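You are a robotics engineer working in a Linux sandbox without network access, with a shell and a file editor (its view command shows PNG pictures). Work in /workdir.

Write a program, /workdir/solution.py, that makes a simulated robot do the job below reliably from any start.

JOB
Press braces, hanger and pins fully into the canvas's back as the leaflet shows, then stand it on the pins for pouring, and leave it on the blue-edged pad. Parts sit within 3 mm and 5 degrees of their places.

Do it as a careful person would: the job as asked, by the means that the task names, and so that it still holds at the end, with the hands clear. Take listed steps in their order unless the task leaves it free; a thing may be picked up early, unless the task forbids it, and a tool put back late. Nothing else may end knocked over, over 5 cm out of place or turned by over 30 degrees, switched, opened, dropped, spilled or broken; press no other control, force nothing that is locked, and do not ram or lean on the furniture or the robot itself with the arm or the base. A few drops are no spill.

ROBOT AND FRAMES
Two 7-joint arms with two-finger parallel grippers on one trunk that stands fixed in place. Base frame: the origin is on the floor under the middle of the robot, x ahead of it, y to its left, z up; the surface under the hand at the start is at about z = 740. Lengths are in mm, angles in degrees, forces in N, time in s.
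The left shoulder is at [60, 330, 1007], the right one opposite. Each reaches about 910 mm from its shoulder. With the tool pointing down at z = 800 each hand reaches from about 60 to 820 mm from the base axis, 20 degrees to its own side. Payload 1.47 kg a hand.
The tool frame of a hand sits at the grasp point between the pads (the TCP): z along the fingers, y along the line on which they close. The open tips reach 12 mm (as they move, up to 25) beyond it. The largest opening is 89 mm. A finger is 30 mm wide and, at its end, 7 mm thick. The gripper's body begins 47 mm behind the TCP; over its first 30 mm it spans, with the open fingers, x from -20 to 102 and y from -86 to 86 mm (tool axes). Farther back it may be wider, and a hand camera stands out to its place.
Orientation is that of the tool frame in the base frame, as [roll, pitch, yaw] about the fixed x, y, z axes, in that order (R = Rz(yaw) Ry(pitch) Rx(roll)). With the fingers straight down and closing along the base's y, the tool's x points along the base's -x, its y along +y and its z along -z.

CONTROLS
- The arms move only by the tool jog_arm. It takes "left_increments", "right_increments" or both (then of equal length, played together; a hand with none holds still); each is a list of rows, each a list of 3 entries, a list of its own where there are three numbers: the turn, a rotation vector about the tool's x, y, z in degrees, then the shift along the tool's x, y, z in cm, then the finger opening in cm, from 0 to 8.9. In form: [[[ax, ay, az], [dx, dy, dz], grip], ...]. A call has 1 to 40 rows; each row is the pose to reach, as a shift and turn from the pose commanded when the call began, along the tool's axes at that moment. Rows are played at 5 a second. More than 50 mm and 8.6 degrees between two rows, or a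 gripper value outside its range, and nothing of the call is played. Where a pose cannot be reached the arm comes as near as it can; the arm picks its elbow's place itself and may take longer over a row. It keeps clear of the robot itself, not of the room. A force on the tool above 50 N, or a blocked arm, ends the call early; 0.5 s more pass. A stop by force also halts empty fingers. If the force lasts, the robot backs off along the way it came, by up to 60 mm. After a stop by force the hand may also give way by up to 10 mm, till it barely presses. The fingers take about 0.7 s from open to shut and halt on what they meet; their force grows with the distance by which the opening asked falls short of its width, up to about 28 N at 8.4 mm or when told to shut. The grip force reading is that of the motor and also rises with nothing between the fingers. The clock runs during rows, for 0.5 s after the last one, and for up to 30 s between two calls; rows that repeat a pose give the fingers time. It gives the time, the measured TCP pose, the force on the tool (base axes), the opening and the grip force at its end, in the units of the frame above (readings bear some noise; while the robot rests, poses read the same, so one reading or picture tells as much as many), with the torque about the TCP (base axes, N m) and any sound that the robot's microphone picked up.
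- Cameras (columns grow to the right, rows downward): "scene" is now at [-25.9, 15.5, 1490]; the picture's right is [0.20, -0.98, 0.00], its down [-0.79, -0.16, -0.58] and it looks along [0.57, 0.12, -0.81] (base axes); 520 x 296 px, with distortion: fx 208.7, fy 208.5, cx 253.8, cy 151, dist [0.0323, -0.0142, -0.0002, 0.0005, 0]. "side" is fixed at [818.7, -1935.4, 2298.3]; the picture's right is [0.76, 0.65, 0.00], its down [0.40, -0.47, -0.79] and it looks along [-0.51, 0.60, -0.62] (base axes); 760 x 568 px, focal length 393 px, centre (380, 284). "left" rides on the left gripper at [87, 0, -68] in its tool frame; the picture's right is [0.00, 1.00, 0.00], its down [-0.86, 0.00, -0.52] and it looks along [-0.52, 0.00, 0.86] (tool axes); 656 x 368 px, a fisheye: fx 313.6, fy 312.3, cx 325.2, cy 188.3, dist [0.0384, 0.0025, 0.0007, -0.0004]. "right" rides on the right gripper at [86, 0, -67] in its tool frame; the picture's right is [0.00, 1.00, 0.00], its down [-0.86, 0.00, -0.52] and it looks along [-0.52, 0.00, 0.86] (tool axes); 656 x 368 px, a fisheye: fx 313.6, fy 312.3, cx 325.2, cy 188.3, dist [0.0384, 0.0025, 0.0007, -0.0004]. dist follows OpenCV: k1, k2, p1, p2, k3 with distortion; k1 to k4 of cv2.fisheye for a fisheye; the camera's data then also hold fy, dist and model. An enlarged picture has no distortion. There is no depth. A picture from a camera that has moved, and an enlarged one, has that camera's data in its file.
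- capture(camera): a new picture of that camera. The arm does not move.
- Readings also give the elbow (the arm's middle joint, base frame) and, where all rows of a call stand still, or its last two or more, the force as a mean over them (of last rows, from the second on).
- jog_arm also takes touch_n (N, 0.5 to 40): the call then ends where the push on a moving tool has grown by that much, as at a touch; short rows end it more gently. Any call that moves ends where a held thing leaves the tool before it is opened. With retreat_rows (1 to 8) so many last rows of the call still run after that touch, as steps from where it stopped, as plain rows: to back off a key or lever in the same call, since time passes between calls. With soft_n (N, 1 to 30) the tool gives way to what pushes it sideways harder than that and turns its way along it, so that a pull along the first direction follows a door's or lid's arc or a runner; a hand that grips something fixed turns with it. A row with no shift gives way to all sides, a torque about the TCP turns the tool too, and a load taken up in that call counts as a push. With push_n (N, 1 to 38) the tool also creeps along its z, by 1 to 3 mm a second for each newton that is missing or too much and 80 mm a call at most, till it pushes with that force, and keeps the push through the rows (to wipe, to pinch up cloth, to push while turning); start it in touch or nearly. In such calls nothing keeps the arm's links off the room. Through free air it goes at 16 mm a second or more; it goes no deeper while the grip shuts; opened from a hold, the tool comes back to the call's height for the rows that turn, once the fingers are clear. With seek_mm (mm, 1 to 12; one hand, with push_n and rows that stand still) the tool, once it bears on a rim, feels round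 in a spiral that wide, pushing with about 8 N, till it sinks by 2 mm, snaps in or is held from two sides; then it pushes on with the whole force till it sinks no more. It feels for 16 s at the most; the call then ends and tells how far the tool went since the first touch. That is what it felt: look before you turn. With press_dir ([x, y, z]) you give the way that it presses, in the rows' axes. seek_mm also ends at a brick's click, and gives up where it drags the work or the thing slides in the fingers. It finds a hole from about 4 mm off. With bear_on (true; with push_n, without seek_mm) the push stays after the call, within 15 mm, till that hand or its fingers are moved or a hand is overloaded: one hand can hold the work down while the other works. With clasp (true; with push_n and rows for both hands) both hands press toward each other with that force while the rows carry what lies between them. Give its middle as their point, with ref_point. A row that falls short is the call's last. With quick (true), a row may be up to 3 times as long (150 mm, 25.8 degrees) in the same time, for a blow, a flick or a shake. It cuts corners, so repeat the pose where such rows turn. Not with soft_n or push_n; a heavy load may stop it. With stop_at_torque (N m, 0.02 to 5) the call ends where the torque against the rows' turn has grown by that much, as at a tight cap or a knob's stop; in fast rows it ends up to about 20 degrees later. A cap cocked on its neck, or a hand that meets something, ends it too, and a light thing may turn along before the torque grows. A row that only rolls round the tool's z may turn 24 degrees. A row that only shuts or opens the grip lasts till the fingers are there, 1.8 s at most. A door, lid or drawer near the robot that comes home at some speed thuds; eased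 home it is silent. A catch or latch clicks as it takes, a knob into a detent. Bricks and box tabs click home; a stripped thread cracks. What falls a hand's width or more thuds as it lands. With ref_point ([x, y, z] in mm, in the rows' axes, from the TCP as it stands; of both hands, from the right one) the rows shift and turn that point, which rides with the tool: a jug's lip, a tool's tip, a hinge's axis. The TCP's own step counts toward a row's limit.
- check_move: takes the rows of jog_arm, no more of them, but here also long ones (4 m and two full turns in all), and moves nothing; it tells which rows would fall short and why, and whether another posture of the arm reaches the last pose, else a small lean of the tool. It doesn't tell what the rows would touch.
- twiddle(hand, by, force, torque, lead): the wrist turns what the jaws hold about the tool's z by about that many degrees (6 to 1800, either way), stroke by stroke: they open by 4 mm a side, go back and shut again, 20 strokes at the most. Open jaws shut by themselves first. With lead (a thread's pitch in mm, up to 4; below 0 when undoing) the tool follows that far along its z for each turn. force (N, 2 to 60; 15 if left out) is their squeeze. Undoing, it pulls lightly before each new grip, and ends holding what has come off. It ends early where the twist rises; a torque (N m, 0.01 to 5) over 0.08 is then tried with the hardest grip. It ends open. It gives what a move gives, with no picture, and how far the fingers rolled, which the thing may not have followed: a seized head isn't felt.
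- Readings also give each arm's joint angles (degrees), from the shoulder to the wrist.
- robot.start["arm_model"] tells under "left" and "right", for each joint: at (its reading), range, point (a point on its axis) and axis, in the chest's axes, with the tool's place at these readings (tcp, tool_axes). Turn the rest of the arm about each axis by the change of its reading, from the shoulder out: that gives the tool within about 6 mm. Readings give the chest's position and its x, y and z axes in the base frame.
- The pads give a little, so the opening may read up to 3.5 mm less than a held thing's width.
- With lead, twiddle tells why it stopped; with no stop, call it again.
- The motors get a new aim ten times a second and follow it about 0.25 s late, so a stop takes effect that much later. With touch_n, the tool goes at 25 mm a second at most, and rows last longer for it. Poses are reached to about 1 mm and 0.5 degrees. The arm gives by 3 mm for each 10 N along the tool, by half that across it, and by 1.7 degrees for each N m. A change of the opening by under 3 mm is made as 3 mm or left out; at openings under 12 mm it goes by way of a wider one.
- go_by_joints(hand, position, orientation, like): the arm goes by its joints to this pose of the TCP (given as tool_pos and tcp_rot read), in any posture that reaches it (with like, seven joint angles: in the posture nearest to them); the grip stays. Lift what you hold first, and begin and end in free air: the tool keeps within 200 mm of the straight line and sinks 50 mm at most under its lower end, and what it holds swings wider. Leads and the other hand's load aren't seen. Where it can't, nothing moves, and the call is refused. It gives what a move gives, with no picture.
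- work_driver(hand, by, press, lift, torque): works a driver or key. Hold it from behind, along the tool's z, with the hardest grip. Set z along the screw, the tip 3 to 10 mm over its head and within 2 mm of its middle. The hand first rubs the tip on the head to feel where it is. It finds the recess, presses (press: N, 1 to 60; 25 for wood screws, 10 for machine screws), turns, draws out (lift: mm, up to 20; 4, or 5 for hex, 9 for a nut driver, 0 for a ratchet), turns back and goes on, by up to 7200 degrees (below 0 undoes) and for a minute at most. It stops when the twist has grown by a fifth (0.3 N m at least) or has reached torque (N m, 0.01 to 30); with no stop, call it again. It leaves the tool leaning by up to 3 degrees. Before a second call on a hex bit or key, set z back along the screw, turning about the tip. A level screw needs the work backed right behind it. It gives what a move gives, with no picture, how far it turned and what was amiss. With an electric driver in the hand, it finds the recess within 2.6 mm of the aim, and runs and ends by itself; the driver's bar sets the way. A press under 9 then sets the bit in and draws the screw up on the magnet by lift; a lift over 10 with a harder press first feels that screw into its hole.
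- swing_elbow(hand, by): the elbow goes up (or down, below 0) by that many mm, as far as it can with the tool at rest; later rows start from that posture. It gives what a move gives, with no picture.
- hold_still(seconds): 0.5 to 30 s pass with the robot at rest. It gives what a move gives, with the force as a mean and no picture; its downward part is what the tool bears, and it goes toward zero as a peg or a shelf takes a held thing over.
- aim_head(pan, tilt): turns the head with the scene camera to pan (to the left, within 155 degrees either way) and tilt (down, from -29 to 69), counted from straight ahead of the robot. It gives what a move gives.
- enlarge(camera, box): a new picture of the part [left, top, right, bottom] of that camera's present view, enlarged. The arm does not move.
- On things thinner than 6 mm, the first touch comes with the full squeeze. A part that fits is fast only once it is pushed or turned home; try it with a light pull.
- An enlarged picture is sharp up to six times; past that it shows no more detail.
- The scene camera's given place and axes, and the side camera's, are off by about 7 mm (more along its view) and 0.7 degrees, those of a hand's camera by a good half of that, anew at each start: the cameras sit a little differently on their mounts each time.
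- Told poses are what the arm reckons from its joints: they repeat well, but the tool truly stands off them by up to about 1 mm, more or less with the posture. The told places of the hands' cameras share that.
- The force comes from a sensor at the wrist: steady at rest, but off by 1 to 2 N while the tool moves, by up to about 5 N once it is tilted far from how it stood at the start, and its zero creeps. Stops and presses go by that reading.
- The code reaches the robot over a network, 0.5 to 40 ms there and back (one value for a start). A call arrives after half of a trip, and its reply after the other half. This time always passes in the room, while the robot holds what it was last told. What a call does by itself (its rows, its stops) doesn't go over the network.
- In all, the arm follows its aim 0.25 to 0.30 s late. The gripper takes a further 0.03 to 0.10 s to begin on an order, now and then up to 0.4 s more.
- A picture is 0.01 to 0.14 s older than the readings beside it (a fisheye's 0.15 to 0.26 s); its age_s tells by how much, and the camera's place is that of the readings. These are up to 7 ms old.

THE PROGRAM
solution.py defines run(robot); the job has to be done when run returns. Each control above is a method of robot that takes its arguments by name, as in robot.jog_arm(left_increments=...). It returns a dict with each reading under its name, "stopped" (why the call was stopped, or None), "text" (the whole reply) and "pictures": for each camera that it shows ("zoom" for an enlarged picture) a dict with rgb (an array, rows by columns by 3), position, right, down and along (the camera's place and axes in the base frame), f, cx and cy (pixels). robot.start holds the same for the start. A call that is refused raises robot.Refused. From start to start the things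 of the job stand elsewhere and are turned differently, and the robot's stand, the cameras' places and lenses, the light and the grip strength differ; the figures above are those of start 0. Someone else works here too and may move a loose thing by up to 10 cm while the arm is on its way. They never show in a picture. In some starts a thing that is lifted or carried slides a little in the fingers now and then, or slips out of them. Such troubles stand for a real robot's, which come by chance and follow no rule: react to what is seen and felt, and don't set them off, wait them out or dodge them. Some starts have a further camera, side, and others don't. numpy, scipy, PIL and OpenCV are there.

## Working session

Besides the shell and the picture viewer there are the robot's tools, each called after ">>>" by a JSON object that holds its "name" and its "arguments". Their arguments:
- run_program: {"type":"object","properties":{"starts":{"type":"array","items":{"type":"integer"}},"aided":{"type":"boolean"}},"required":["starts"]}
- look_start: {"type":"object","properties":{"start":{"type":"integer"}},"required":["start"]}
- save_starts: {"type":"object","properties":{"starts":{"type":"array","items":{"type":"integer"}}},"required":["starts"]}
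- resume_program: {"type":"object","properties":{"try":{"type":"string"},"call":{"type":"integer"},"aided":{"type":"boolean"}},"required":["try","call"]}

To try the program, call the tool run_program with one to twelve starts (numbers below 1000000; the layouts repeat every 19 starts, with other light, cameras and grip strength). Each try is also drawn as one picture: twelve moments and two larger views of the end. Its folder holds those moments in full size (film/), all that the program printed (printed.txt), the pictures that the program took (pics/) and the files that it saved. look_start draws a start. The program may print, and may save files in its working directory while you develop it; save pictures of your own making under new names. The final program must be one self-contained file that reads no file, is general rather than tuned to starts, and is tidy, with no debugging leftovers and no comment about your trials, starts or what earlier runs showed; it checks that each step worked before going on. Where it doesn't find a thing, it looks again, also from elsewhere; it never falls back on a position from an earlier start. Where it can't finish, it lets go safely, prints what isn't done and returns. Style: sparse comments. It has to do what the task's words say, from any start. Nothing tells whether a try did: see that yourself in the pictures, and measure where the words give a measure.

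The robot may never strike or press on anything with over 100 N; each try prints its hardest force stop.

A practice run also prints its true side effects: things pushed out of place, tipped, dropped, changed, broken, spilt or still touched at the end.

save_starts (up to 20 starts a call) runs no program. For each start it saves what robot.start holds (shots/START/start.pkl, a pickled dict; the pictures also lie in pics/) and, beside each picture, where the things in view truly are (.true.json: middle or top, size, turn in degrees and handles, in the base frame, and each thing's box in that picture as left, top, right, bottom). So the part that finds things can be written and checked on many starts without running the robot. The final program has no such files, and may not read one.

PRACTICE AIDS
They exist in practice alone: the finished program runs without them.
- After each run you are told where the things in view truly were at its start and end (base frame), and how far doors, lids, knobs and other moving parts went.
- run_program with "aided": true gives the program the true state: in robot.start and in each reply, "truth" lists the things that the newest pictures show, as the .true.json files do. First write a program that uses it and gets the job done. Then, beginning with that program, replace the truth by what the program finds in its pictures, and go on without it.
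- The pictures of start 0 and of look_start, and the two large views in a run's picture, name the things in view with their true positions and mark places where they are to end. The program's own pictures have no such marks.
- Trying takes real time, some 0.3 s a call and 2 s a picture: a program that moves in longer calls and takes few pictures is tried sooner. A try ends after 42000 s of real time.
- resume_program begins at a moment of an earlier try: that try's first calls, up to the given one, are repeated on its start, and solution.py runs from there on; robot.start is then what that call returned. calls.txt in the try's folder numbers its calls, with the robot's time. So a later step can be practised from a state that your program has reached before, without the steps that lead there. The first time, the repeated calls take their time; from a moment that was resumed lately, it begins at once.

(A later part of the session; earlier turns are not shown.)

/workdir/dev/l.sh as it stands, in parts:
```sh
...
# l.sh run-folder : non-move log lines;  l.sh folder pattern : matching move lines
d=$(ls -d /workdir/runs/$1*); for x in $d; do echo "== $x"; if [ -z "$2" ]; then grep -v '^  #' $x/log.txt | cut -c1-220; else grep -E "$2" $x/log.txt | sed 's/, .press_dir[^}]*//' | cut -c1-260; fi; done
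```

```bash
cd /workdir && cat src/b_picture.py src/d_outline.py src/e_sight.py src/e_sight_pin.py
```

```text
class Picture:
    """An enlarged picture, which is free of distortion, with its camera's pose."""

    def __init__(self, data, correction=Pose()):
        u, _, vt = np.linalg.svd(np.array([data['right'], data['down'], data['along']], float).T)
        self.told = Pose(data['position'], u @ vt)
        self.camera = self.told @ correction
        self.f, self.centre = data['f'], np.array([data['cx'], data['cy']]) - 0.5
        self.rgb = np.asarray(data['rgb'], np.float32)
        self.hidden = np.zeros(self.rgb.shape[:2], np.uint8)

    def project(self, points):
        q = (np.asarray(points, float) - self.camera.p) @ self.camera.R
        return q[..., :2] / np.maximum(q[..., 2:], 1.0) * self.f + self.centre

    def rays(self, uv):
        xy = (np.asarray(uv, float) - self.centre) / self.f
        return np.concatenate([xy, np.ones(xy.shape[:-1] + (1,))], -1) @ self.camera.R.T

    def on_level(self, uv, z):
        d = self.rays(uv)
        return self.camera.p + d * (z - self.camera.p[2]) / d[..., 2:]

    def hide(self, points):
        uv = np.clip(self.project(points), -5000, 5000).astype(np.int32)
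        cv2.fillConvexPoly(self.hidden, cv2.convexHull(uv), 1)

    def shows(self, uv):
        h, w = self.hidden.shape
        u, v = np.round(np.clip(uv[..., 0], -1, w)).astype(int), np.round(np.clip(uv[..., 1], -1, h)).astype(int)
        inside = (u > 0) & (v > 0) & (u < w - 1) & (v < h - 1)
        return inside & (self.hidden[np.clip(v, 0, h - 1), np.clip(u, 0, w - 1)] == 0)

    def sample(self, uv, image=None):
        uv = uv.astype(np.float32)
        return cv2.remap(self.rgb if image is None else image, uv[..., 0], uv[..., 1], cv2.INTER_LINEAR,
                         borderMode=cv2.BORDER_REPLICATE)

    def plan_view(self, grid):
        """The colours at a grid's points, and where the picture shows them."""
        uv = self.project(grid.points)
        step = grid.step * self.f / norm(grid.pose.p - self.camera.p)
        image = cv2.GaussianBlur(self.rgb, (0, 0), 0.4 * step) if step > 1.5 else self.rgb
        return self.sample(uv, image), self.shows(uv)


class Grid:
    """Points on a plane; columns run along the pose's x, rows along its y."""

    def __init__(self, pose, half, step):
        self.pose, self.step = pose, step
        self.count = np.ceil(np.broadcast_to(half, 2) / step).astype(int)
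        self.x, self.y = np.meshgrid(*(np.arange(-n, n + 1) * step for n in self.count))
        self.points = pose(np.stack([self.x, self.y, 0 * self.x], -1))

    def at(self, column, row):
        return self.pose(np.append((np.array([column, row]) - self.count) * self.step, 0))


def loop(corners, z=0.0):
    points = [(x, y, z) for x, y in corners]
    return list(zip(points, points[1:] + points[:1]))


def rectangle(a, b, z=0.0, x=0.0, y=0.0):
    return loop([(x + a, y + b), (x - a, y + b), (x - a, y - b), (x + a, y - b)], z)


def corners(half):
    return np.array([(x, y, z) for x in (1, -1) for y in (1, -1) for z in (1, -1)]) * half


def along_edges(edges, step):
    """Points spread along the edges, and the edges' directions there."""
    points, directions = [], []
    for a, b in np.array(edges, float):
        n = max(1, round(norm(b - a) / step))
        points += [a + (b - a) * (k + 0.5) / n for k in range(n)]
        directions += [unit(b - a)] * n
    return np.array(points), np.array(directions)


def edge_field(pictures, grid, faint):
    """The direction of the edges in a plan view, as a vector of twice the angle and of a length up to one."""
    total, seen = 0, 0
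    for picture in pictures:
        rgb, shown = picture.plan_view(grid)
        level = cv2.GaussianBlur(np.log(rgb + 12), (0, 0), 0.7)
        gx, gy = (cv2.Sobel(level, -1, dx, 1 - dx, scale=1 / 8) for dx in (1, 0))
        field = cv2.GaussianBlur(np.dstack([(gy * gy - gx * gx).sum(2), -2 * (gx * gy).sum(2)]), (0, 0), 0.6)
        shown = cv2.erode(shown.astype(np.uint8), np.ones((5, 5)))[..., None]
        total = total + shown * field / (np.linalg.norm(field, axis=2, keepdims=True) + 3 * faint ** 2)
        seen = seen + shown
    return (total / np.maximum(seen, 1)).astype(np.float32)


def match(image, grid, template, yaws, count, apart):
    """The best places of a template, which is a function of the yaw, in a plan view: (score, pose), best first."""
    best, best_yaw = np.full(image.shape[:2], -9.0), np.zeros(image.shape[:2])
    for yaw in yaws:
        pattern = template(yaw).astype(np.float32)
        n = len(pattern) // 2
        score = cv2.matchTemplate(cv2.copyMakeBorder(image, n, n, n, n, cv2.BORDER_CONSTANT), pattern, cv2.TM_CCORR)
        best_yaw[score > best] = yaw
        best = np.maximum(best, score)
    found = []
    for _ in range(count):
        row, column = np.unravel_index(best.argmax(), best.shape)
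        found.append((best[row, column], Pose(grid.at(column, row), grid.pose.R @ turn(Z, best_yaw[row, column]))))
        cv2.circle(best, (int(column), int(row)), int(apart / grid.step), -9.0, -1)
    return found


def search(pictures, grid, edges, yaws, count=1, apart=20.0, faint=0.03, absent=()):
    """Where a flat outline lies in the grid's plane; the absent edges count against a place."""
    points, directions = along_edges(list(edges) + list(absent), grid.step / 2)
    present = len(along_edges(edges, grid.step / 2)[0])
    weights = np.where(np.arange(len(points)) < present, 1, -1)[:, None] / present
    n = int(np.linalg.norm(points[:, :2], axis=1).max() / grid.step) + 2

    def template(yaw):
        at = np.round(points @ turn(Z, yaw).T / grid.step).astype(int) + n
        angle = 2 * (np.arctan2(directions[:, 1], directions[:, 0]) + np.radians(yaw))
        pattern = np.zeros((2 * n + 1, 2 * n + 1, 2))
        np.add.at(pattern, (at[:, 1], at[:, 0]), np.stack([np.cos(angle), np.sin(angle)], 1) * weights)
        return pattern

    return match(edge_field(pictures, grid, faint), grid, template, yaws, count, apart)


def search_patch(image, grid, inside, around, radius, yaws, count=1, apart=20.0):
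    """Where a plan view is higher inside a shape than around it; both are tests on x and y."""
    near = Grid(Pose(), radius, grid.step)

    def template(yaw):
        x, y, _ = np.moveaxis(near.points @ turn(Z, yaw), -1, 0)
        plus, minus = inside(x, y), around(x, y) & ~inside(x, y)
        return plus / plus.sum() - minus / minus.sum()

    return match(image.astype(np.float32), grid, template, yaws, count, apart)


def within(a, b):
    return lambda x, y: (np.abs(x) < a) & (np.abs(y) < b)


def nudged(pose, by):
    """Shifted and turned in its own axes."""
    return pose @ Pose(by[:3], turned(by[3:]))


def edges_near(picture, points, directions, reach, faint):
    """For points on an outline: which are shown, the edge found near each, its normal, the scale and its strength."""
    uv = picture.project(points)
    tangent = picture.project(points + directions) - uv
    tangent /= np.linalg.norm(tangent, axis=1, keepdims=True) + 1e-9
    normal = tangent[:, ::-1] * (1, -1)
    scale = picture.f / np.linalg.norm(points - picture.camera.p, axis=1)
    span = max(2.5, reach * np.median(scale))
    offsets = np.arange(-np.ceil(2 * span) - 4, np.ceil(2 * span) + 5) / 2
    probes = uv[:, None] + offsets[:, None] * normal[:, None]
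    shown = picture.shows(probes).all(1)
    level = sum(picture.sample(probes + s * tangent[:, None]) for s in (-2, -1, 0, 1, 2)) / 5
    level /= level.mean(1, keepdims=True) + 12
    slope = np.linalg.norm(level[:, 4:] + level[:, 3:-1] - level[:, 1:-3] - level[:, :-4], axis=2) / 3
    offsets = offsets[2:-2]
    left, middle, right = slope[:, :-2], slope[:, 1:-1], slope[:, 2:]
    worth = (middle >= left) * (middle > right) * np.sqrt(middle) * np.exp(-(offsets[1:-1] / span) ** 2)
    pick = np.arange(len(uv)), worth.argmax(1)
    fine = 0.25 * (left - right)[pick] / np.minimum((left - 2 * middle + right)[pick], -1e-9)
    strength = (worth[pick] > 0) * middle[pick] ** 2 / (middle[pick] ** 2 + 3 * faint ** 2)
    return shown, uv + (offsets[1:-1][pick[1]] + np.clip(fine, -0.5, 0.5))[:, None] * normal, normal, scale, strength


LEVEL, FIXED = (20, 20, 0.01, 0.01, 0.01, 20), (0.01,) * 6


def fit_outline(pictures, pose, edges, reaches=(4, 2, 1), doubt=LEVEL, step=3.0, faint=0.02):
    """Moves an outline onto the pictures' edges, each way as freely as the doubt says.

    Tells the pose, and the share of the outline in view that lies on an edge.
    """
    points, directions = along_edges(edges, step)
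    doubt, by, share = np.array(doubt, float), np.zeros(6), 0.0
    for reach in reaches:
        now = nudged(pose, by)
        found = [edges_near(p, now(points), directions @ now.R.T, reach, faint) for p in pictures]
        weight = np.concatenate([strength[shown] for shown, _, _, _, strength in found])
        if len(weight) < 8:
            return pose, 0.0

        def misses(by):
            at = nudged(pose, by)(points)
            return np.concatenate([(((p.project(at) - uv) * normal).sum(1) / scale)[shown]
                                   for p, (shown, uv, normal, scale, _) in zip(pictures, found)])

        for _ in range(5):
            miss = misses(by)
            J = np.stack([misses(by + 0.01 * d) - miss for d in np.eye(6)], 1) / 0.01
            w = weight / (1 + (3 * miss / reach) ** 2) / reach ** 2
            by = by - np.linalg.solve(J.T * w @ J + np.diag(doubt ** -2), J.T * w @ miss + by / doubt ** 2)
        share = float(np.mean(weight * np.exp(-(1.5 * misses(by) / reach) ** 2)))
    return nudged(pose, by), share


def refit(pictures, pose, edges, shifts, *arguments):
    """The best of several fits, begun from the pose shifted in its own axes."""
    return max((fit_outline(pictures, pose @ Pose(shift), edges, *arguments) for shift in shifts), key=lambda fit: fit[1])


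FRAME = rectangle(*CANVAS) + rectangle(*(CANVAS - BAR))
POCKETS = [edge for yaw, inner, end in ((0, 139.8, 153.8), (90, 101.7, 115.4), (180, 139.8, 153.8), (270, 101.7, 115.4))
           for edge in flat(0, 0, 0, yaw)(loop([(inner, 12.85), (end, 12.85), (end, -12.85), (inner, -12.85)])[:3])]
RINGS = np.vstack([PIN_HOLES, HANGER_HOLES])
PAD_EDGES = rectangle(*PAD) + rectangle(*(PAD - PAD_BORDER))

# The leaflet leans back from its foot; its largest black drawing is this far along and up the sheet.
SHEET = Pose(R=turn(X, 62))
SHEET_HALF = np.array([210.0, 150.0])
DRAWING, DRAWING_HALF = np.array([123.5, 66.0, 0.0]), np.array([66.5, 52.0])


def brightness(rgb):
    return np.log(rgb.mean(-1) + 8)


def find_pad(picture):
    grid = Grid(flat(600, 50, TABLE, 0), (400, 500), 5)
    rgb, shown = picture.plan_view(grid)
    blue = np.log(rgb[..., 2] + 12) - np.log(rgb[..., 0] + 12)
    outer, inner = within(*PAD), within(*(PAD - PAD_BORDER))
    return search_patch(np.clip(blue - np.median(blue[shown]), 0, 0.5) * shown, grid,
                        lambda x, y: outer(x, y) & ~inner(x, y), within(*(PAD + 30)), 350, range(0, 180, 3))[0]


def find_leaflet(picture, pad):
    """The pose of the leaflet's foot, which stands behind the pad."""
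    grid = Grid(flat(pad.p[0] + 215, pad.p[1], TABLE, -90) @ SHEET @ Pose((0, 70, 0)), (480, 160), 4)
    rgb, shown = picture.plan_view(grid)
    score, drawing = search_patch(-brightness(rgb), grid, within(*DRAWING_HALF), within(*(DRAWING_HALF + 16)), 90, [0])[0]
    middle = picture.on_level(picture.project(drawing.p), TABLE + SHEET(DRAWING)[2])
    edges = SHEET(rectangle(*SHEET_HALF, y=SHEET_HALF[1]) + 3 * rectangle(*DRAWING_HALF, 0, *DRAWING[:2]))
    starts = [Pose(middle - turn(Z, yaw) @ SHEET(DRAWING), turn(Z, yaw)) for yaw in range(-110, -65, 5)]
    foot, _ = max((fit_outline([picture], s, edges, (14, 8, 5), step=10) for s in starts), key=lambda fit: fit[1])
    return foot if score > 0.5 else None


def back_up(picture, canvas):
    """Whether the canvas shows its wooden bars."""
    rgb = picture.sample(picture.project(canvas(along_edges(rectangle(*(CANVAS - BAR / 2)), 20)[0]))[None])[0] + 8
    dbg('back up', np.median(rgb[:, 0] / rgb[:, 2]))  #DBG
    return np.median(rgb[:, 0] / rgb[:, 2]) > 1.4


def find_ring(picture, place, reach):
    """Where in the picture the dark ring round a hole of the canvas is."""
    grid, spot = Grid(Pose(place), reach + 6.5, 0.25), Grid(Pose(), 6.5, 0.25)
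    rgb, shown = picture.plan_view(grid)
    if shown.mean() < 0.5:
        return None
    radius, pixel = np.hypot(spot.x, spot.y), norm(place - picture.camera.p) / picture.f
    ring = np.where(radius < 3.55, np.clip(1.5 * pixel - 0.3, 0, 0.75), radius < 4.95)
    pattern = cv2.GaussianBlur(-ring.astype(np.float32), (0, 0), max(2, 3 * pixel))
    score = cv2.matchTemplate(np.ascontiguousarray(rgb[..., 0]), pattern, cv2.TM_CCOEFF_NORMED)
    row, column = np.unravel_index(score.argmax(), score.shape)
    inside = 0 < row < len(score) - 1 and 0 < column < len(score) - 1
    if score.max() < 0.6 or not inside or not shown[row:row + len(ring), column:column + len(ring)].all():
        return None
    lines = score[row, column - 1:column + 2], score[row - 1:row + 2, column]
    fine = [0.5 * (a - c) / min(a - 2 * b + c, -1e-9) for a, b, c in lines]
    return picture.project(grid.at(*(spot.count + (column, row) + fine)))


def find_rings(picture, canvas, reach):
    found = [(picture, ring, find_ring(picture, canvas(ring), reach)) for ring in RINGS]
    return [f for f in found if f[2] is not None]


def fit_rings(sights, canvas):
    def misses(by):
        pose = canvas @ flat(by[0], by[1], 0, by[2])
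        return np.concatenate([(p.on_level(uv, BACK) - pose(ring))[:2] for p, ring, uv in sights] + [by / (50, 50, 1)])

    by = least_squares(misses, np.zeros(3), loss='soft_l1', f_scale=0.4).x
    return canvas @ flat(by[0], by[1], 0, by[2])


def fit_camera(sights, canvas):
    """How a hand's camera sits off its told place, and where the canvas is, from rings seen from several sides."""
    def misses(by):
        pose = canvas @ flat(by[6], by[7], 0, by[8])
        for picture, _, _ in sights:
            picture.camera = nudged(picture.told, by[:6])
        return np.concatenate([(p.on_level(uv, BACK) - pose(ring))[:2] for p, ring, uv in sights] +
                              [by[:3] / 12, by[3:6] / 1.5])

    by = least_squares(misses, np.zeros(9), loss='soft_l1', f_scale=0.5).x
    by = least_squares(misses, by, loss='cauchy', f_scale=0.7).x
    agreeing = (np.linalg.norm(misses(by)[:-6].reshape(-1, 2), axis=1) < 1.2).sum()
    return nudged(Pose(), by[:6]), canvas @ flat(by[6], by[7], 0, by[8]), agreeing


# A brace's frame: origin in the middle of its upper face, x along it.
Brace = namedtuple('Brace', 'name half seat')
LONG = Brace('long brace', np.array([153.5, 12.5, 5.0]), Pose())
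SHORT = Brace('short brace', np.array([115.0, 12.5, 5.0]), flat(0, 0, 0, 90))


def brace_edges(brace):
    edges = rectangle(*brace.half[:2])
    return edges + 3 * edges[1::2]


def woodiness(rgb):
    return np.log(np.maximum(rgb[..., 0] - rgb[..., 2], 0) + 25)


def find_brace(picture, brace, grid):
    """The brace's pose, and how well the faintest of its sides and ends shows."""
    a, b, _ = brace.half
    rgb, shown = picture.plan_view(grid)
    table, yaws = np.median(woodiness(rgb)[shown]), np.arange(0, 180, 1.5)
    beyond = [((s * (a + 6), y, 0), (s * (a + 46), y, 0)) for s in (1, -1) for y in (b, -b)]
    found = search([picture], grid, brace_edges(brace), yaws, 4, 12, absent=beyond)
    found += search_patch((woodiness(rgb) - table) * shown, grid, within(a, b), within(a + 30, b + 8), a + 35, yaws, 3, 12)
    fits = []
    for _, pose in found:
        pose, _ = fit_outline([picture], pose, brace_edges(brace), (8, 4, 2, 1), (8, 5, 10, 0.01, 0.01, 3))
        ends = [Grid(pose @ Pose((x, 0, 0)), (8, 8), 2) for x in (a - 12, 12 - a, a + 12, -a - 12)]
        level = [woodiness(picture.plan_view(g)[0]).mean() for g in ends]
        wooden = min(level[:2]) > table + 0.1 and min(np.subtract(level[:2], level[2:])) > -0.15
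        fits.append((pose, wooden * min(fit_outline([picture], pose, [e], (1.2,), FIXED, 2)[1] for e in rectangle(a, b))))
    dbg(brace.name, [(round(s, 2), p.p.round().tolist()) for p, s in fits])  #DBG
    return max(fits, key=lambda fit: fit[1])


# The hanger's frame: origin in the middle of its back, x along it, y toward its teeth, z away from its prongs.
HANGER = np.array([24.5, 6.0, 8.0])
PRONG = 8.0
ON_SIDE = Pose(-Z * HANGER[1], turn(X, 90))
SIDE_EDGES = loop([(24.5, 0), (24.5, 8), (14.5, 8), (14.5, 1.5), (-14.5, 1.5), (-14.5, 8), (-24.5, 8), (-24.5, 0)])
PRONG_EDGES = [((x + side, 9.5, -6), (x + side, 14.5, -6)) for x in (19, -19) for side in (1.25, -1.25)]
NOT_HANGER = [((-13, 8, 0), (13, 8, 0))] + [((s * 27, y, 0), (s * 37, y, 0)) for s in (1, -1) for y in (0, 8)]
BLOCK = np.array([55.0, 90.0, 10.0])


def find_hangers(pictures, area):
    """Likely places of the hanger lying on its side, as poses of the side that is up."""
    grid = Grid(area.pose.moved(Z * 2 * HANGER[1]), area.half, 1.0)
    found = [pose for p in pictures for _, pose in search([p], grid, SIDE_EDGES, range(0, 360, 6), 3, 25, absent=NOT_HANGER)]
    fits = [fit_outline(pictures, pose, SIDE_EDGES + PRONG_EDGES, (1.5, 1), (2, 2, 0.01, 0.01, 0.01, 4), 1.5) for pose in found]
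    fits.sort(key=lambda fit: -fit[1])
    dbg('hangers', [(p.p.round().tolist(), round(s, 2)) for p, s in fits])  #DBG
    return [pose for k, (pose, _) in enumerate(fits) if all(norm(pose.p - p.p) > 15 for p, _ in fits[:k])]


def find_block(pictures, area):
    grid = Grid(area.pose.moved(Z * 2 * BLOCK[2]), area.half, 2.5)
    score, pose = search(pictures, grid, rectangle(*BLOCK[:2]), range(0, 180, 2))[0]
    return fit_outline(pictures, pose, rectangle(*BLOCK[:2]))[0] if score > 0.6 else None


# A pin's frame: origin under its flange, z toward its head. The profile gives radius and height.
PIN_PROFILE = np.array([(0, 0), (9.1, 0), (9.1, 3.05), (5.95, 5.85), (6.4, 21.8), (10.8, 26.8), (11.2, 31.0),
                        (10.5, 31.75), (0, 31.75)])
PIN_HEIGHT, NEEDLE = 31.75, 11.2


def redness(rgb):
    red = (rgb[..., 0] - 2 * rgb[..., 1] + rgb[..., 2]) / (rgb[..., 0] + rgb[..., 1] + 25)
    return red - np.median(red[red < 0.2])


def off_pin(points):
    """How far points in a pin's frame lie outside its body."""
    q = np.stack([np.hypot(points[..., 0], points[..., 1]), points[..., 2]], -1)[..., None, :]
    a, step = PIN_PROFILE[:-1], np.diff(PIN_PROFILE, axis=0)
    share = np.clip(((q - a) * step).sum(-1) / (step ** 2).sum(1), 0, 1)
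    distance = np.linalg.norm(q - a - share[..., None] * step, axis=-1).min(-1)
    inside = q[..., 0, 0] < np.interp(q[..., 0, 1], PIN_PROFILE[1:-1, 1], PIN_PROFILE[1:-1, 0], left=-1, right=-1)
    return np.where(inside, -distance, distance)


@lru_cache(maxsize=8)
def red_rims(picture, glint):
    """The rims of red things, and where these are not just the borders of a glint of that many pixels."""
    red = (cv2.GaussianBlur(redness(picture.rgb), (0, 0), 1.0) > 0.11).astype(np.uint8)
    whole = cv2.morphologyEx(red, cv2.MORPH_CLOSE, cv2.getStructuringElement(cv2.MORPH_ELLIPSE, (glint, glint)))
    outside = cv2.dilate(1 - whole, np.ones((3, 3)))
    return cv2.findContours(red, cv2.RETR_EXTERNAL, cv2.CHAIN_APPROX_NONE)[0], outside


def red_rays(picture, place, radius, count):
    """Lines of sight along the rims of red things near a place."""
    scale = picture.f / norm(place - picture.camera.p)
    rims, outside = red_rims(picture, 2 * int(1.2 * scale) + 1)
    rims = [r[:, 0] for r in rims if len(r) > 25 * scale]
    if not rims:
        return np.zeros((0, 3))
    uv = np.vstack(rims)
    tangent = np.vstack([np.roll(r, -3, 0) - np.roll(r, 3, 0) for r in rims]) + 1e-6
    near = np.linalg.norm(uv - picture.project(place), axis=1) < radius * scale
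    keep = np.flatnonzero(near * outside[uv[:, 1], uv[:, 0]] * picture.shows(uv))
    if not len(keep):
        return np.zeros((0, 3))
    keep = keep[::-(-len(keep) // count)]
    uv, tangent = uv[keep], tangent[keep]
    outward = tangent[:, ::-1] * (-1, 1) / np.linalg.norm(tangent, axis=1, keepdims=True)
    span = np.clip(0.6 * scale, 2.5, 4)
    offsets = np.linspace(-span, span, 17)
    probes = uv[:, None] + offsets[:, None] * outward[:, None]
    rgb = picture.sample(probes)
    contrast = rgb[:, :1] - rgb[:, -1:]
    share = np.clip(((rgb - rgb[:, -1:]) * contrast).sum(2) / ((contrast ** 2).sum(2) + 1e-6), 0, 1)
    rays = picture.rays(uv + (span * 17 / 16 * (2 * share.mean(1) - 1))[:, None] * outward)[picture.shows(probes).all(1)]
    return rays / np.linalg.norm(rays, axis=1, keepdims=True)


def pin_misses(pin, eyes, rays):
    """By how much each line of sight misses the pin's rim."""
    eyes, rays = pin.inv()(eyes), rays @ pin.R
    depth = ((Z * PIN_HEIGHT / 2 - eyes) * rays).sum(1)
    for span in (20, 2.5, 0.3):
        depths = depth[:, None] + np.linspace(-span, span, 17)
        off = off_pin(eyes[:, None] + depths[..., None] * rays[:, None])
        depth = depths[np.arange(len(rays)), off.argmin(1)]
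    return off.min(1), eyes + depth[:, None] * rays


def fit_pin(pictures, start, doubt, count=130):
    """Fits a pin to the red rims in the pictures; tells its pose, and the share of those rims that it explains."""
    rays = [red_rays(p, pin_middle(start), 28, count) for p in pictures]
    eyes = np.vstack([np.tile(p.camera.p, (len(r), 1)) for p, r in zip(pictures, rays)])
    rays, doubt, by = np.vstack(rays), np.array(doubt, float), np.zeros(6)
    if len(rays) < 15:
        return start, 0.0

    def pose(by):
        return nudged(Pose(pin_middle(start), start.R), by) @ Pose(-Z * PIN_HEIGHT / 2)

    for reach in (6, 5, 4, 3, 2, 1.5, 1, 1, 0.7, 0.7, 0.5, 0.5):
        miss, touch = pin_misses(pose(by), eyes, rays)
        touch = pose(by)(touch)
        J = (off_pin(np.array([pose(by + 0.05 * d).inv()(touch) for d in np.eye(6)])) - miss).T / 0.05
        w = 1 / (1 + (miss / reach) ** 2) ** 2 / reach ** 2
        by = by - np.linalg.solve(J.T * w @ J + np.diag(doubt ** -2), J.T * w @ miss + by / doubt ** 2)
    miss = pin_misses(pose(by), eyes, rays)[0]
    return pose(by), float(np.mean(np.exp(-(miss / 0.8) ** 2) - (miss < -1.5)))


def lying_pin(middle, yaw, tilt=86.0):
    """A pin with its head toward the yaw."""
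    return Pose(middle, turn(Z, yaw) @ turn(Y, tilt)) @ Pose(-Z * PIN_HEIGHT / 2)


def pin_middle(pin):
    return pin(Z * PIN_HEIGHT / 2)


def find_pins(pictures, area):
    """The pins that lie or stand in an area, which has to be in at least two of the pictures."""
    grid = Grid(area.pose.moved(Z * 11), area.half, 2.0)
    spots = []
    for picture in pictures:
        rgb, shown = picture.plan_view(grid)
        red = np.clip(redness(rgb) / 0.3, 0, 1) * shown
        found = search_patch(red, grid, within(15, 7), within(20, 14), 26, range(0, 180, 15), 7, 17)
        spots += [(score, pose, picture) for score, pose in found if score > 0.35]
    pins = []
    for _, pose, picture in sorted(spots, key=lambda spot: -spot[0]):
        uv = picture.project(pose.p)
        if any(norm(picture.project(pin_middle(pin)) - uv) < 13 * picture.f / norm(pose.p - picture.camera.p) for pin in pins):
            continue
        starts = [lying_pin(picture.on_level(uv, TABLE + z), pose.yaw + a, tilt)
                  for z, tilt in ((11, 86), (22, 100)) for a in (0, 180)]
        starts.append(lying_pin(picture.on_level(uv, TABLE + 38), 0, 0))
        pin, share = max((fit_pin(pictures, s, (10, 10, 10, 25, 25, 0.01), count=50) for s in starts), key=lambda fit: fit[1])
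        dbg('pin', pin_middle(pin), bearing(pin.R[:, 2]), np.degrees(np.arccos(pin.R[2, 2])), share)  #DBG
        if share > 0.25 and all(norm(pin_middle(pin) - pin_middle(p)) > 13 for p in pins):
            pins.append(pin)
    return pins
```

```bash
cd /workdir && awk '/STATE 701/{f=1} f' runs/027_start2/log.txt | sed 's/, .press_dir[^}]*//' | cut -c1-230 | head -110
```

```text
STATE 701 8 clock 945.00
  #702 946s jog r [384.9, -142.2, 870.1] [-180.0, -0.3, 70.3] F [-0.5, 0.8, -0.7] g 0.00 q [15, -10, 14, 145, 4, 45, -43]   
  #703 948s go_ r [369.0, -355.6, 955.1] [-180.0, -29.2, 61.6] F [-0.8, 0.2, -0.5] g 0.00 q [-6, -37, -16, 155, 23, 58, -93]   
  #704 948s jog r [369.5, -355.1, 955.1] [-180.0, -29.1, 61.6] F [-0.5, 0.6, -0.5] g 0.00 q [-6, -37, -15, 155, 23, 58, -93]   
  #705 950s jog r [369.5, -355.1, 955.0] [-180.0, -29.1, 61.6] F [-0.7, 0.3, -0.6] g 88.80 q [-6, -37, -15, 155, 23, 58, -93]   
  #707 pic {'camera': 'right', 'box': [117, 0, 527, 368]}
  #708 955s go_ r [597.5, -320.1, 955.6] [179.8, -29.0, 0.9] F [-0.7, 0.9, -0.4] g 88.80 q [-2, -2, 3, 133, -1, 20, 1]   
  #709 956s jog r [597.4, -318.5, 954.4] [-179.9, -29.0, 1.1] F [-0.8, 0.9, -0.7] g 88.80 q [-2, -2, 3, 133, 0, 20, 0]   
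  #711 pic {'camera': 'right', 'box': [155, 33, 495, 323]}
  #712 959s go_ r [474.4, -319.4, 1065.1] [-179.9, -29.0, 1.0] F [-0.1, 0.7, -0.7] g 88.80 q [-1, -34, 2, 143, 2, 42, -1]   
  #713 960s jog r [473.4, -319.3, 1065.1] [-179.9, -29.0, 1.0] F [-0.6, 1.0, -0.1] g 88.80 q [-1, -34, 2, 143, 2, 43, -1]   
  #715 pic {'camera': 'right', 'box': [196, 5, 453, 350]}
pin [ 384.87 -148.97  785.56] -174.73 0.11 0.86
pin [ 530.1  -387.94  750.26] -168.47 86.02 0.90
pin [ 624.72 -144.92  780.58] 150.10 3.44 0.65
pin [ 635.41 -133.93  768.2 ] -148.66 114.88 0.12
pin [ 544.03 -387.11  748.03] -3.30 97.04 0.03
  #716 966s go_ r [516.6, -390.4, 870.0] [-179.9, 20.8, -168.4] F [-0.7, 0.6, -0.5] g 88.80 q [-8, -3, 0, 145, 21, 19, 142]   
  #717 967s jog r [515.9, -391.2, 839.4] [180.0, 21.0, -168.7] F [-0.7, 0.3, -0.7] g 88.80 q [-7, 2, 0, 146, 28, 14, 136]   
  #718 969s jog r [515.6, -391.0, 839.4] [180.0, 20.9, -168.7] F [-0.8, 0.8, -0.6] g 31.50 q [-7, 2, 0, 146, 28, 14, 136]   
  #719 970s jog r [516.8, -390.1, 840.6] [-179.9, 21.4, -168.2] F [-0.6, 0.8, -0.5] g 31.50 q [-7, 2, 0, 146, 29, 14, 135]   
  #721 pic {'camera': 'right', 'box': [254, 76, 384, 206]}
  #722 972s jog r [516.1, -390.7, 799.6] [179.8, 20.9, -168.8] F [-0.6, 1.0, -0.2] g 31.50 q [-8, 9, 4, 145, 41, 8, 125]   
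  #724 pic {'camera': 'right', 'box': [243, 128, 395, 280]}
take pin [ 530.1  -387.94  750.26] [ 528.35 -388.01  752.51] (2.5696463777476843, 1.435314400244384) 0.89 width 22.40 <[ 516.2 -390.8  769.8] [-180.    21.  -168.5]>
  #725 974s jog r [515.9, -391.0, 792.2] [-179.9, 19.8, -168.2] F [-0.8, 0.4, -0.3] g 31.50 q [-7, 10, 2, 144, 38, 8, 126]   
  #726 975s jog r [514.7, -390.8, 792.5] [180.0, 19.3, -168.8] F [-0.8, 0.5, -0.3] g 31.50 q [-6, 10, 1, 144, 37, 8, 128]   
  #727 976s jog r [514.9, -390.8, 773.3] [179.6, 19.9, -168.8] F [-0.4, 0.7, -0.4] g 31.50 q [-11, 14, 7, 143, 46, 5, 120] {'touch_n': 4}  
  #728 980s jog r [515.0, -390.7, 773.4] [179.7, 19.9, -168.6] F [-0.5, 0.6, -0.5] g 22.80 q [-11, 14, 7, 143, 45, 5, 120]   
  #729 982s jog r [514.3, -390.4, 822.6] [179.7, 19.9, -168.6] F [-0.3, 0.4, -0.5] g 22.80 q [-5, 5, -2, 145, 30, 13, 134]   
  #731 pic {'camera': 'right', 'box': [248, 191, 390, 332]}
held pin <[-20.6  -0.   30.1] [180. -65.  -0.]> <[-20.3  -0.1  31.6] [179.4 -64.   -0.1]> 0.99 22.80
  #732 984s jog r [514.8, -389.8, 870.9] [179.7, 19.9, -168.6] F [-0.7, 0.5, -0.5] g 22.80 q [-5, -3, -4, 144, 19, 21, 144]   
  #733 987s go_ r [638.8, -212.2, 869.0] [-138.7, -8.4, -74.1] F [-0.3, 1.0, -0.5] g 22.80 q [30, 19, -18, 134, 0, -14, 86]   
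  #734 989s go_ r [549.9, 99.1, 869.6] [-178.4, -63.9, 43.5] F [-0.5, 0.5, -0.5] g 22.80 q [59, 40, -26, 124, -18, -49, 25]   
  #735 990s jog r [549.9, 97.6, 833.6] [-178.2, -63.9, 43.2] F [-0.2, 0.4, -0.3] g 22.80 q [58, 46, -25, 122, -16, -52, 24]   
  #737 pic {'camera': 'right', 'box': [197, 48, 443, 295]}
  #738 pic {'camera': 'right', 'box': [248, 188, 388, 329]}
held pin <[-20.3  -0.1  31.6] [179.4 -64.   -0.1]> <[-19.4   1.7  33.1] [179.1 -64.4   0.1]> 0.99 22.80
check canvas <[504.9  17.7 758. ] [ 0.   0.  90.2]> 0.97
holes [array([0.04, 0.02, 0.02])]
  #739 994s jog r [608.8, 163.0, 810.1] [-178.1, -64.6, 43.1] F [-0.5, 0.5, -0.3] g 16.10 q [53, 58, -20, 99, -15, -42, 27]   
  #740 995s jog r [608.8, 162.9, 809.9] [-178.1, -64.6, 43.1] F [-0.6, 0.6, -0.3] g 0.00 q [53, 58, -20, 99, -15, -43, 27]  stopped in row 1 (right hand): the held thing left the tool; the commanded pose is now the measured one st
  #741 995s jog r [608.6, 162.8, 809.7] [-178.0, -64.6, 43.1] F [-0.6, 0.9, -0.5] g 0.00 q [53, 58, -20, 99, -15, -43, 27]   
  #742 997s jog r [608.9, 161.7, 791.4] [-178.9, -64.2, 43.9] F [-0.7, 0.6, -0.6] g 0.00 q [53, 61, -20, 97, -14, -43, 26] {'touch_n': 3}  
lay 1.55 [-0.7  0.6 -0.6] <[ 1.2  0.6 -1.3] [-0.1 -0.2 -0.2]>
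  #743 998s jog r [608.7, 161.9, 789.3] [-178.9, -64.2, 43.9] F [-0.3, 0.5, -0.4] g 0.00 q [53, 61, -20, 97, -14, -43, 26] {'push_n': 1}  
  #744 1000s jog r [608.7, 162.1, 788.4] [-178.8, -64.2, 43.9] F [-0.6, 0.8, -0.5] g 13.10 q [53, 61, -20, 97, -14, -43, 26]   
  #745 1001s jog r [608.9, 162.1, 833.5] [-178.8, -64.1, 43.8] F [-0.4, 0.6, -0.4] g 13.10 q [53, 54, -20, 101, -17, -40, 26]   
  #746 1003s jog r [608.7, 163.5, 871.0] [-178.8, -64.2, 43.9] F [-0.3, 0.9, -0.3] g 13.10 q [52, 48, -19, 103, -19, -37, 27]   
  #747 1006s go_ r [657.0, -341.2, 975.9] [178.1, -33.7, -5.2] F [-0.1, 0.9, -0.1] g 13.10 q [11, 6, -12, 123, -10, 18, 14]   
  #748 1008s go_ r [300.3, -499.6, 1007.3] [-180.0, -0.1, -35.1] F [-0.5, 0.9, -0.3] g 13.10 q [-35, -37, 0, 143, 0, 74, 0]   
  #749 1009s jog r [300.3, -499.5, 1007.3] [-180.0, -0.1, -35.1] F [-0.4, 0.6, -0.7] g 13.10 q [-35, -37, 0, 143, 0, 74, 0]   
  #750 1011s go_ l [501.8, 406.6, 984.0] [-178.8, 0.3, 10.2] F [0.8, 0.0, 0.0] g 0.00 q [-6, -4, -3, 119, -2, 66, 2]   
  #751 1012s go_ l [625.4, 175.1, 869.1] [-179.9, 0.3, -15.2] F [0.9, 0.0, -0.4] g 0.00 q [17, 28, -2, 96, 1, 57, 0]   
  #752 1013s jog l [625.0, 178.0, 855.1] [-179.8, -0.4, -15.1] F [0.6, -0.2, -0.3] g 0.00 q [17, 28, -2, 98, 1, 54, 0]   
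  #754 1015s jog l [624.8, 178.1, 854.8] [-179.8, -0.3, -15.1] F [0.7, 0.1, -0.2] g 0.00 q [17, 28, -2, 98, 1, 54, 0]   
  #756 pic {'camera': 'left', 'box': [78, 0, 596, 368]}
check canvas <[504.2  17.8 758. ] [ 0.   0.  90.4]> 0.63
  #757 1017s jog l [623.8, 178.2, 828.2] [179.6, 0.0, -15.1] F [0.7, 0.1, -0.2] g 0.00 q [16, 31, -1, 99, 1, 51, -1]   
  #758 1019s jog l [623.2, 176.8, 808.7] [-179.9, 0.1, -15.1] F [0.7, 0.3, 0.0] g 0.00 q [16, 32, -2, 100, 1, 48, 0] {'touch_n': 4}  
  #759 1020s jog l [624.1, 176.9, 811.9] [-179.9, 0.0, -15.1] F [0.5, 0.3, 0.0] g 0.00 q [16, 32, -2, 99, 1, 49, 0]   
  #760 1020s jog l [623.8, 177.8, 853.9] [-179.9, 0.0, -15.1] F [0.8, -0.2, -0.2] g 0.00 q [16, 28, -2, 98, 1, 54, 0]   
TROUBLE fitting the fourth pin the pin 3 did not snap home call 760
  #761 1022s jog l [623.6, 177.2, 903.9] [-179.9, 0.0, -15.1] F [0.6, 0.3, -0.3] g 0.00 q [16, 25, -1, 94, 1, 61, 0]   
  #762 1023s jog r [300.6, -499.7, 1056.6] [-180.0, -0.1, -35.1] F [-0.6, 0.8, -0.4] g 13.10 q [-35, -36, 0, 134, 0, 82, 0]   
  #763 1024s jog r [300.0, -499.9, 1007.3] [180.0, 0.2, -34.8] F [-0.5, 0.7, -0.4] g 13.10 q [-34, -36, -1, 142, 0, 74, 0]   
  #764 1026s go_ l [464.1, 39.3, 1060.0] [180.0, -29.2, -34.9] F [0.8, 0.4, 0.1] g 0.00 q [38, -17, -2, 130, -2, 38, 2]   
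  #765 1027s jog l [465.3, 39.2, 1059.7] [180.0, -29.1, -35.4] F [0.7, 0.2, 0.1] g 0.00 q [38, -16, -2, 130, -1, 38, 1]   
  #766 1029s jog l [465.4, 39.1, 1059.8] [180.0, -29.1, -35.4] F [0.6, 0.4, 0.1] g 88.80 q [38, -16, -2, 130, -1, 38, 1]   
  #768 pic {'camera': 'left', 'box': [147, 3, 507, 351]}
canvas 0.76 <[503.8  17.6 758. ] [-0.   0.  90.2]> [3, 3]
back up 1.84
   -> <[504.5  21.4 758. ] [-0.   0.  90.3]> [{'centre': [504.0, 18.0, 749.0], 'yaw': 90.0, 'tilt': 0}]
lay out <[474.8 -20.4 758. ] [ 0.  0. 90.]> 51.33 0.36
  #769 1032s go_ l [384.1, -25.5, 870.0] [179.9, 0.0, -89.8] F [0.7, -0.1, 0.1] g 88.80 q [45, 9, 3, 123, 0, 48, -42]   
  #770 1034s jog l [384.5, -25.2, 827.2] [-180.0, 0.0, -89.8] F [1.0, -0.1, 0.1] g 88.80 q [44, 14, 3, 125, -1, 42, -41]   
  #771 1035s jog l [384.5, -25.1, 827.2] [-180.0, 0.0, -89.3] F [0.4, 0.0, 0.1] g 55.90 q [44, 14, 3, 125, -1, 42, -41]   
  #773 pic {'camera': 'left', 'box': [127, 0, 548, 368]}
take_bar <[504.   21.1 758. ] [-0.   0.  90.2]> 0.84
  #774 1037s jog l [383.8, -25.1, 787.3] [179.9, 0.1, -89.9] F [0.7, 0.0, 0.0] g 55.90 q [42, 19, 6, 126, -3, 36, -40]   
  #775 1038s jog l [384.0, -25.7, 767.8] [179.9, 0.0, -89.8] F [0.5, 0.2, -0.1] g 55.90 q [42, 21, 6, 126, -4, 33, -39] {'touch_n': 6.0}  
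  #776 1040s jog l [384.0, -25.0, 768.0] [-179.6, -0.1, -89.9] F [1.2, 0.0, 1.1] g 37.50 q [42, 21, 6, 126, -4, 32, -39]   
  #777 1042s jog l [353.9, -67.5, 775.3] [179.7, 0.0, -89.9] F [0.6, -0.1, -4.2] g 37.50 q [45, 22, 8, 123, -5, 35, -33]   
  #778 1043s jog l [354.7, -66.4, 768.2] [-179.4, 0.1, -89.7] F [1.0, -0.3, -2.0] g 37.50 q [46, 23, 8, 123, -6, 34, -32] {'touch_n': 8}  
  #779 1044s jog l [354.9, -65.7, 767.2] [-179.9, 0.1, -89.7] F [0.7, 0.1, -0.3] g 55.90 q [46, 23, 8, 123, -6, 34, -32]   
  #780 1045s jog l [354.4, -65.3, 827.0] [-179.9, 0.1, -89.7] F [0.4, 0.1, -0.1] g 55.90 q [44, 16, 9, 122, -4, 42, -34]   
  #781 1046s jog l [353.7, -65.0, 870.0] [-179.9, 0.1, -89.7] F [0.5, 0.4, -0.7] g 55.90 q [44, 11, 10, 120, -3, 49, -34]   
  #782 1048s go_ l [437.6, 4.9, 1059.9] [179.9, -29.1, -40.0] F [0.5, 0.3, -0.4] g 55.90 q [36, -17, 5, 130, 2, 38, -1]   
  #783 1049s jog l [437.5, 4.6, 1059.9] [180.0, -29.0, -40.2] F [0.6, 0.5, -0.5] g 55.90 q [36, -17, 5, 130, 2, 38, -1]   
  #784 1050s jog l [437.5, 4.6, 1059.9] [180.0, -29.0, -40.2] F [0.6, 0.4, -0.6] g 88.80 q [36, -17, 5, 130, 2, 38, -1]   
  #786 pic {'camera': 'left', 'box': [147, 0, 507, 353]}
canvas 0.78 <[475.1 -22.1 758. ] [-0.  -0.  90.3]> [3, 3]
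back up 1.86
   -> <[475.8 -18.7 758. ] [-0.  -0.  90.5]> [{'centre': [475.0, -22.0, 749.0], 'yaw': 90.0, 'tilt': 0}]
lay out <[474.8 -20.4 758. ] [ 0.  0. 90.]> 1.99 0.53
  #787 1054s go_ l [458.7, 306.3, 1033.8] [-179.9, -14.8, -2.3] F [0.6, -0.1, 0.0] g 88.80 q [7, -27, -3, 136, -2, 56, 3]   
  #788 1056s go_ l [300.5, 500.1, 1007.1] [180.0, -0.1, 34.7] F [0.6, 0.2, 0.0] g 88.80 q [-20, -38, -12, 142, -8, 74, 7]   
  #789 1058s jog l [299.4, 500.3, 1007.0] [-180.0, -0.1, 35.2] F [0.8, 0.2, -0.3] g 88.80 q [-20, -38, -12, 143, -8, 74, 7]   
  #790 1060s go_ r [371.1, -284.1, 955.0] [180.0, -29.0, -58.4] F [-0.1, 1.0, -0.4] g 13.10 q [0, -38, 24, 155, -17, 56, 88]   
  #791 1061s jog r [369.7, -285.3, 955.4] [-179.9, -28.9, -58.4] F [-0.2, 1.2, -0.8] g 13.10 q [0, -38, 24, 155, -16, 56, 87]   
  #792 1063s jog r [369.8, -285.3, 955.4] [-179.9, -28.9, -58.4] F [-0.3, 1.3, -0.6] g 88.80 q [0, -38, 24, 155, -16, 56, 87]   
  #794 pic {'camera': 'right', 'box': [115, 0, 532, 368]}
  #795 1067s go_ r [597.6, -319.2, 955.2] [-180.0, -29.0, 1.0] F [-0.5, 1.3, -0.1] g 88.80 q [3, -2, -1, 133, 0, 20, 0]   
  #796 1068s jog r [597.6, -319.2, 955.1] [-180.0, -29.0, 1.0] F [-0.5, 1.2, -0.3] g 88.80 q [3, -2, -1, 133, 0, 20, 0]   
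  #798 pic {'camera': 'right', 'box': [155, 33, 494, 323]}
  #799 1071s go_ r [472.8, -318.7, 1065.7] [-180.0, -29.2, 1.0] F [-0.5, 0.9, -0.2] g 88.80 q [2, -34, -1, 143, -1, 42, 1]   
  #800 1072s jog r [474.3, -319.9, 1063.8] [-180.0, -29.0, 1.5] F [-0.3, 1.0, -0.5] g 88.80 q [3, -34, -1, 143, -1, 42, 1]   
  #802 pic {'camera': 'right', 'box': [194, 4, 455, 351]}
pin [ 357.22 -186.55  783.57] 94.80 3.33 0.33
```

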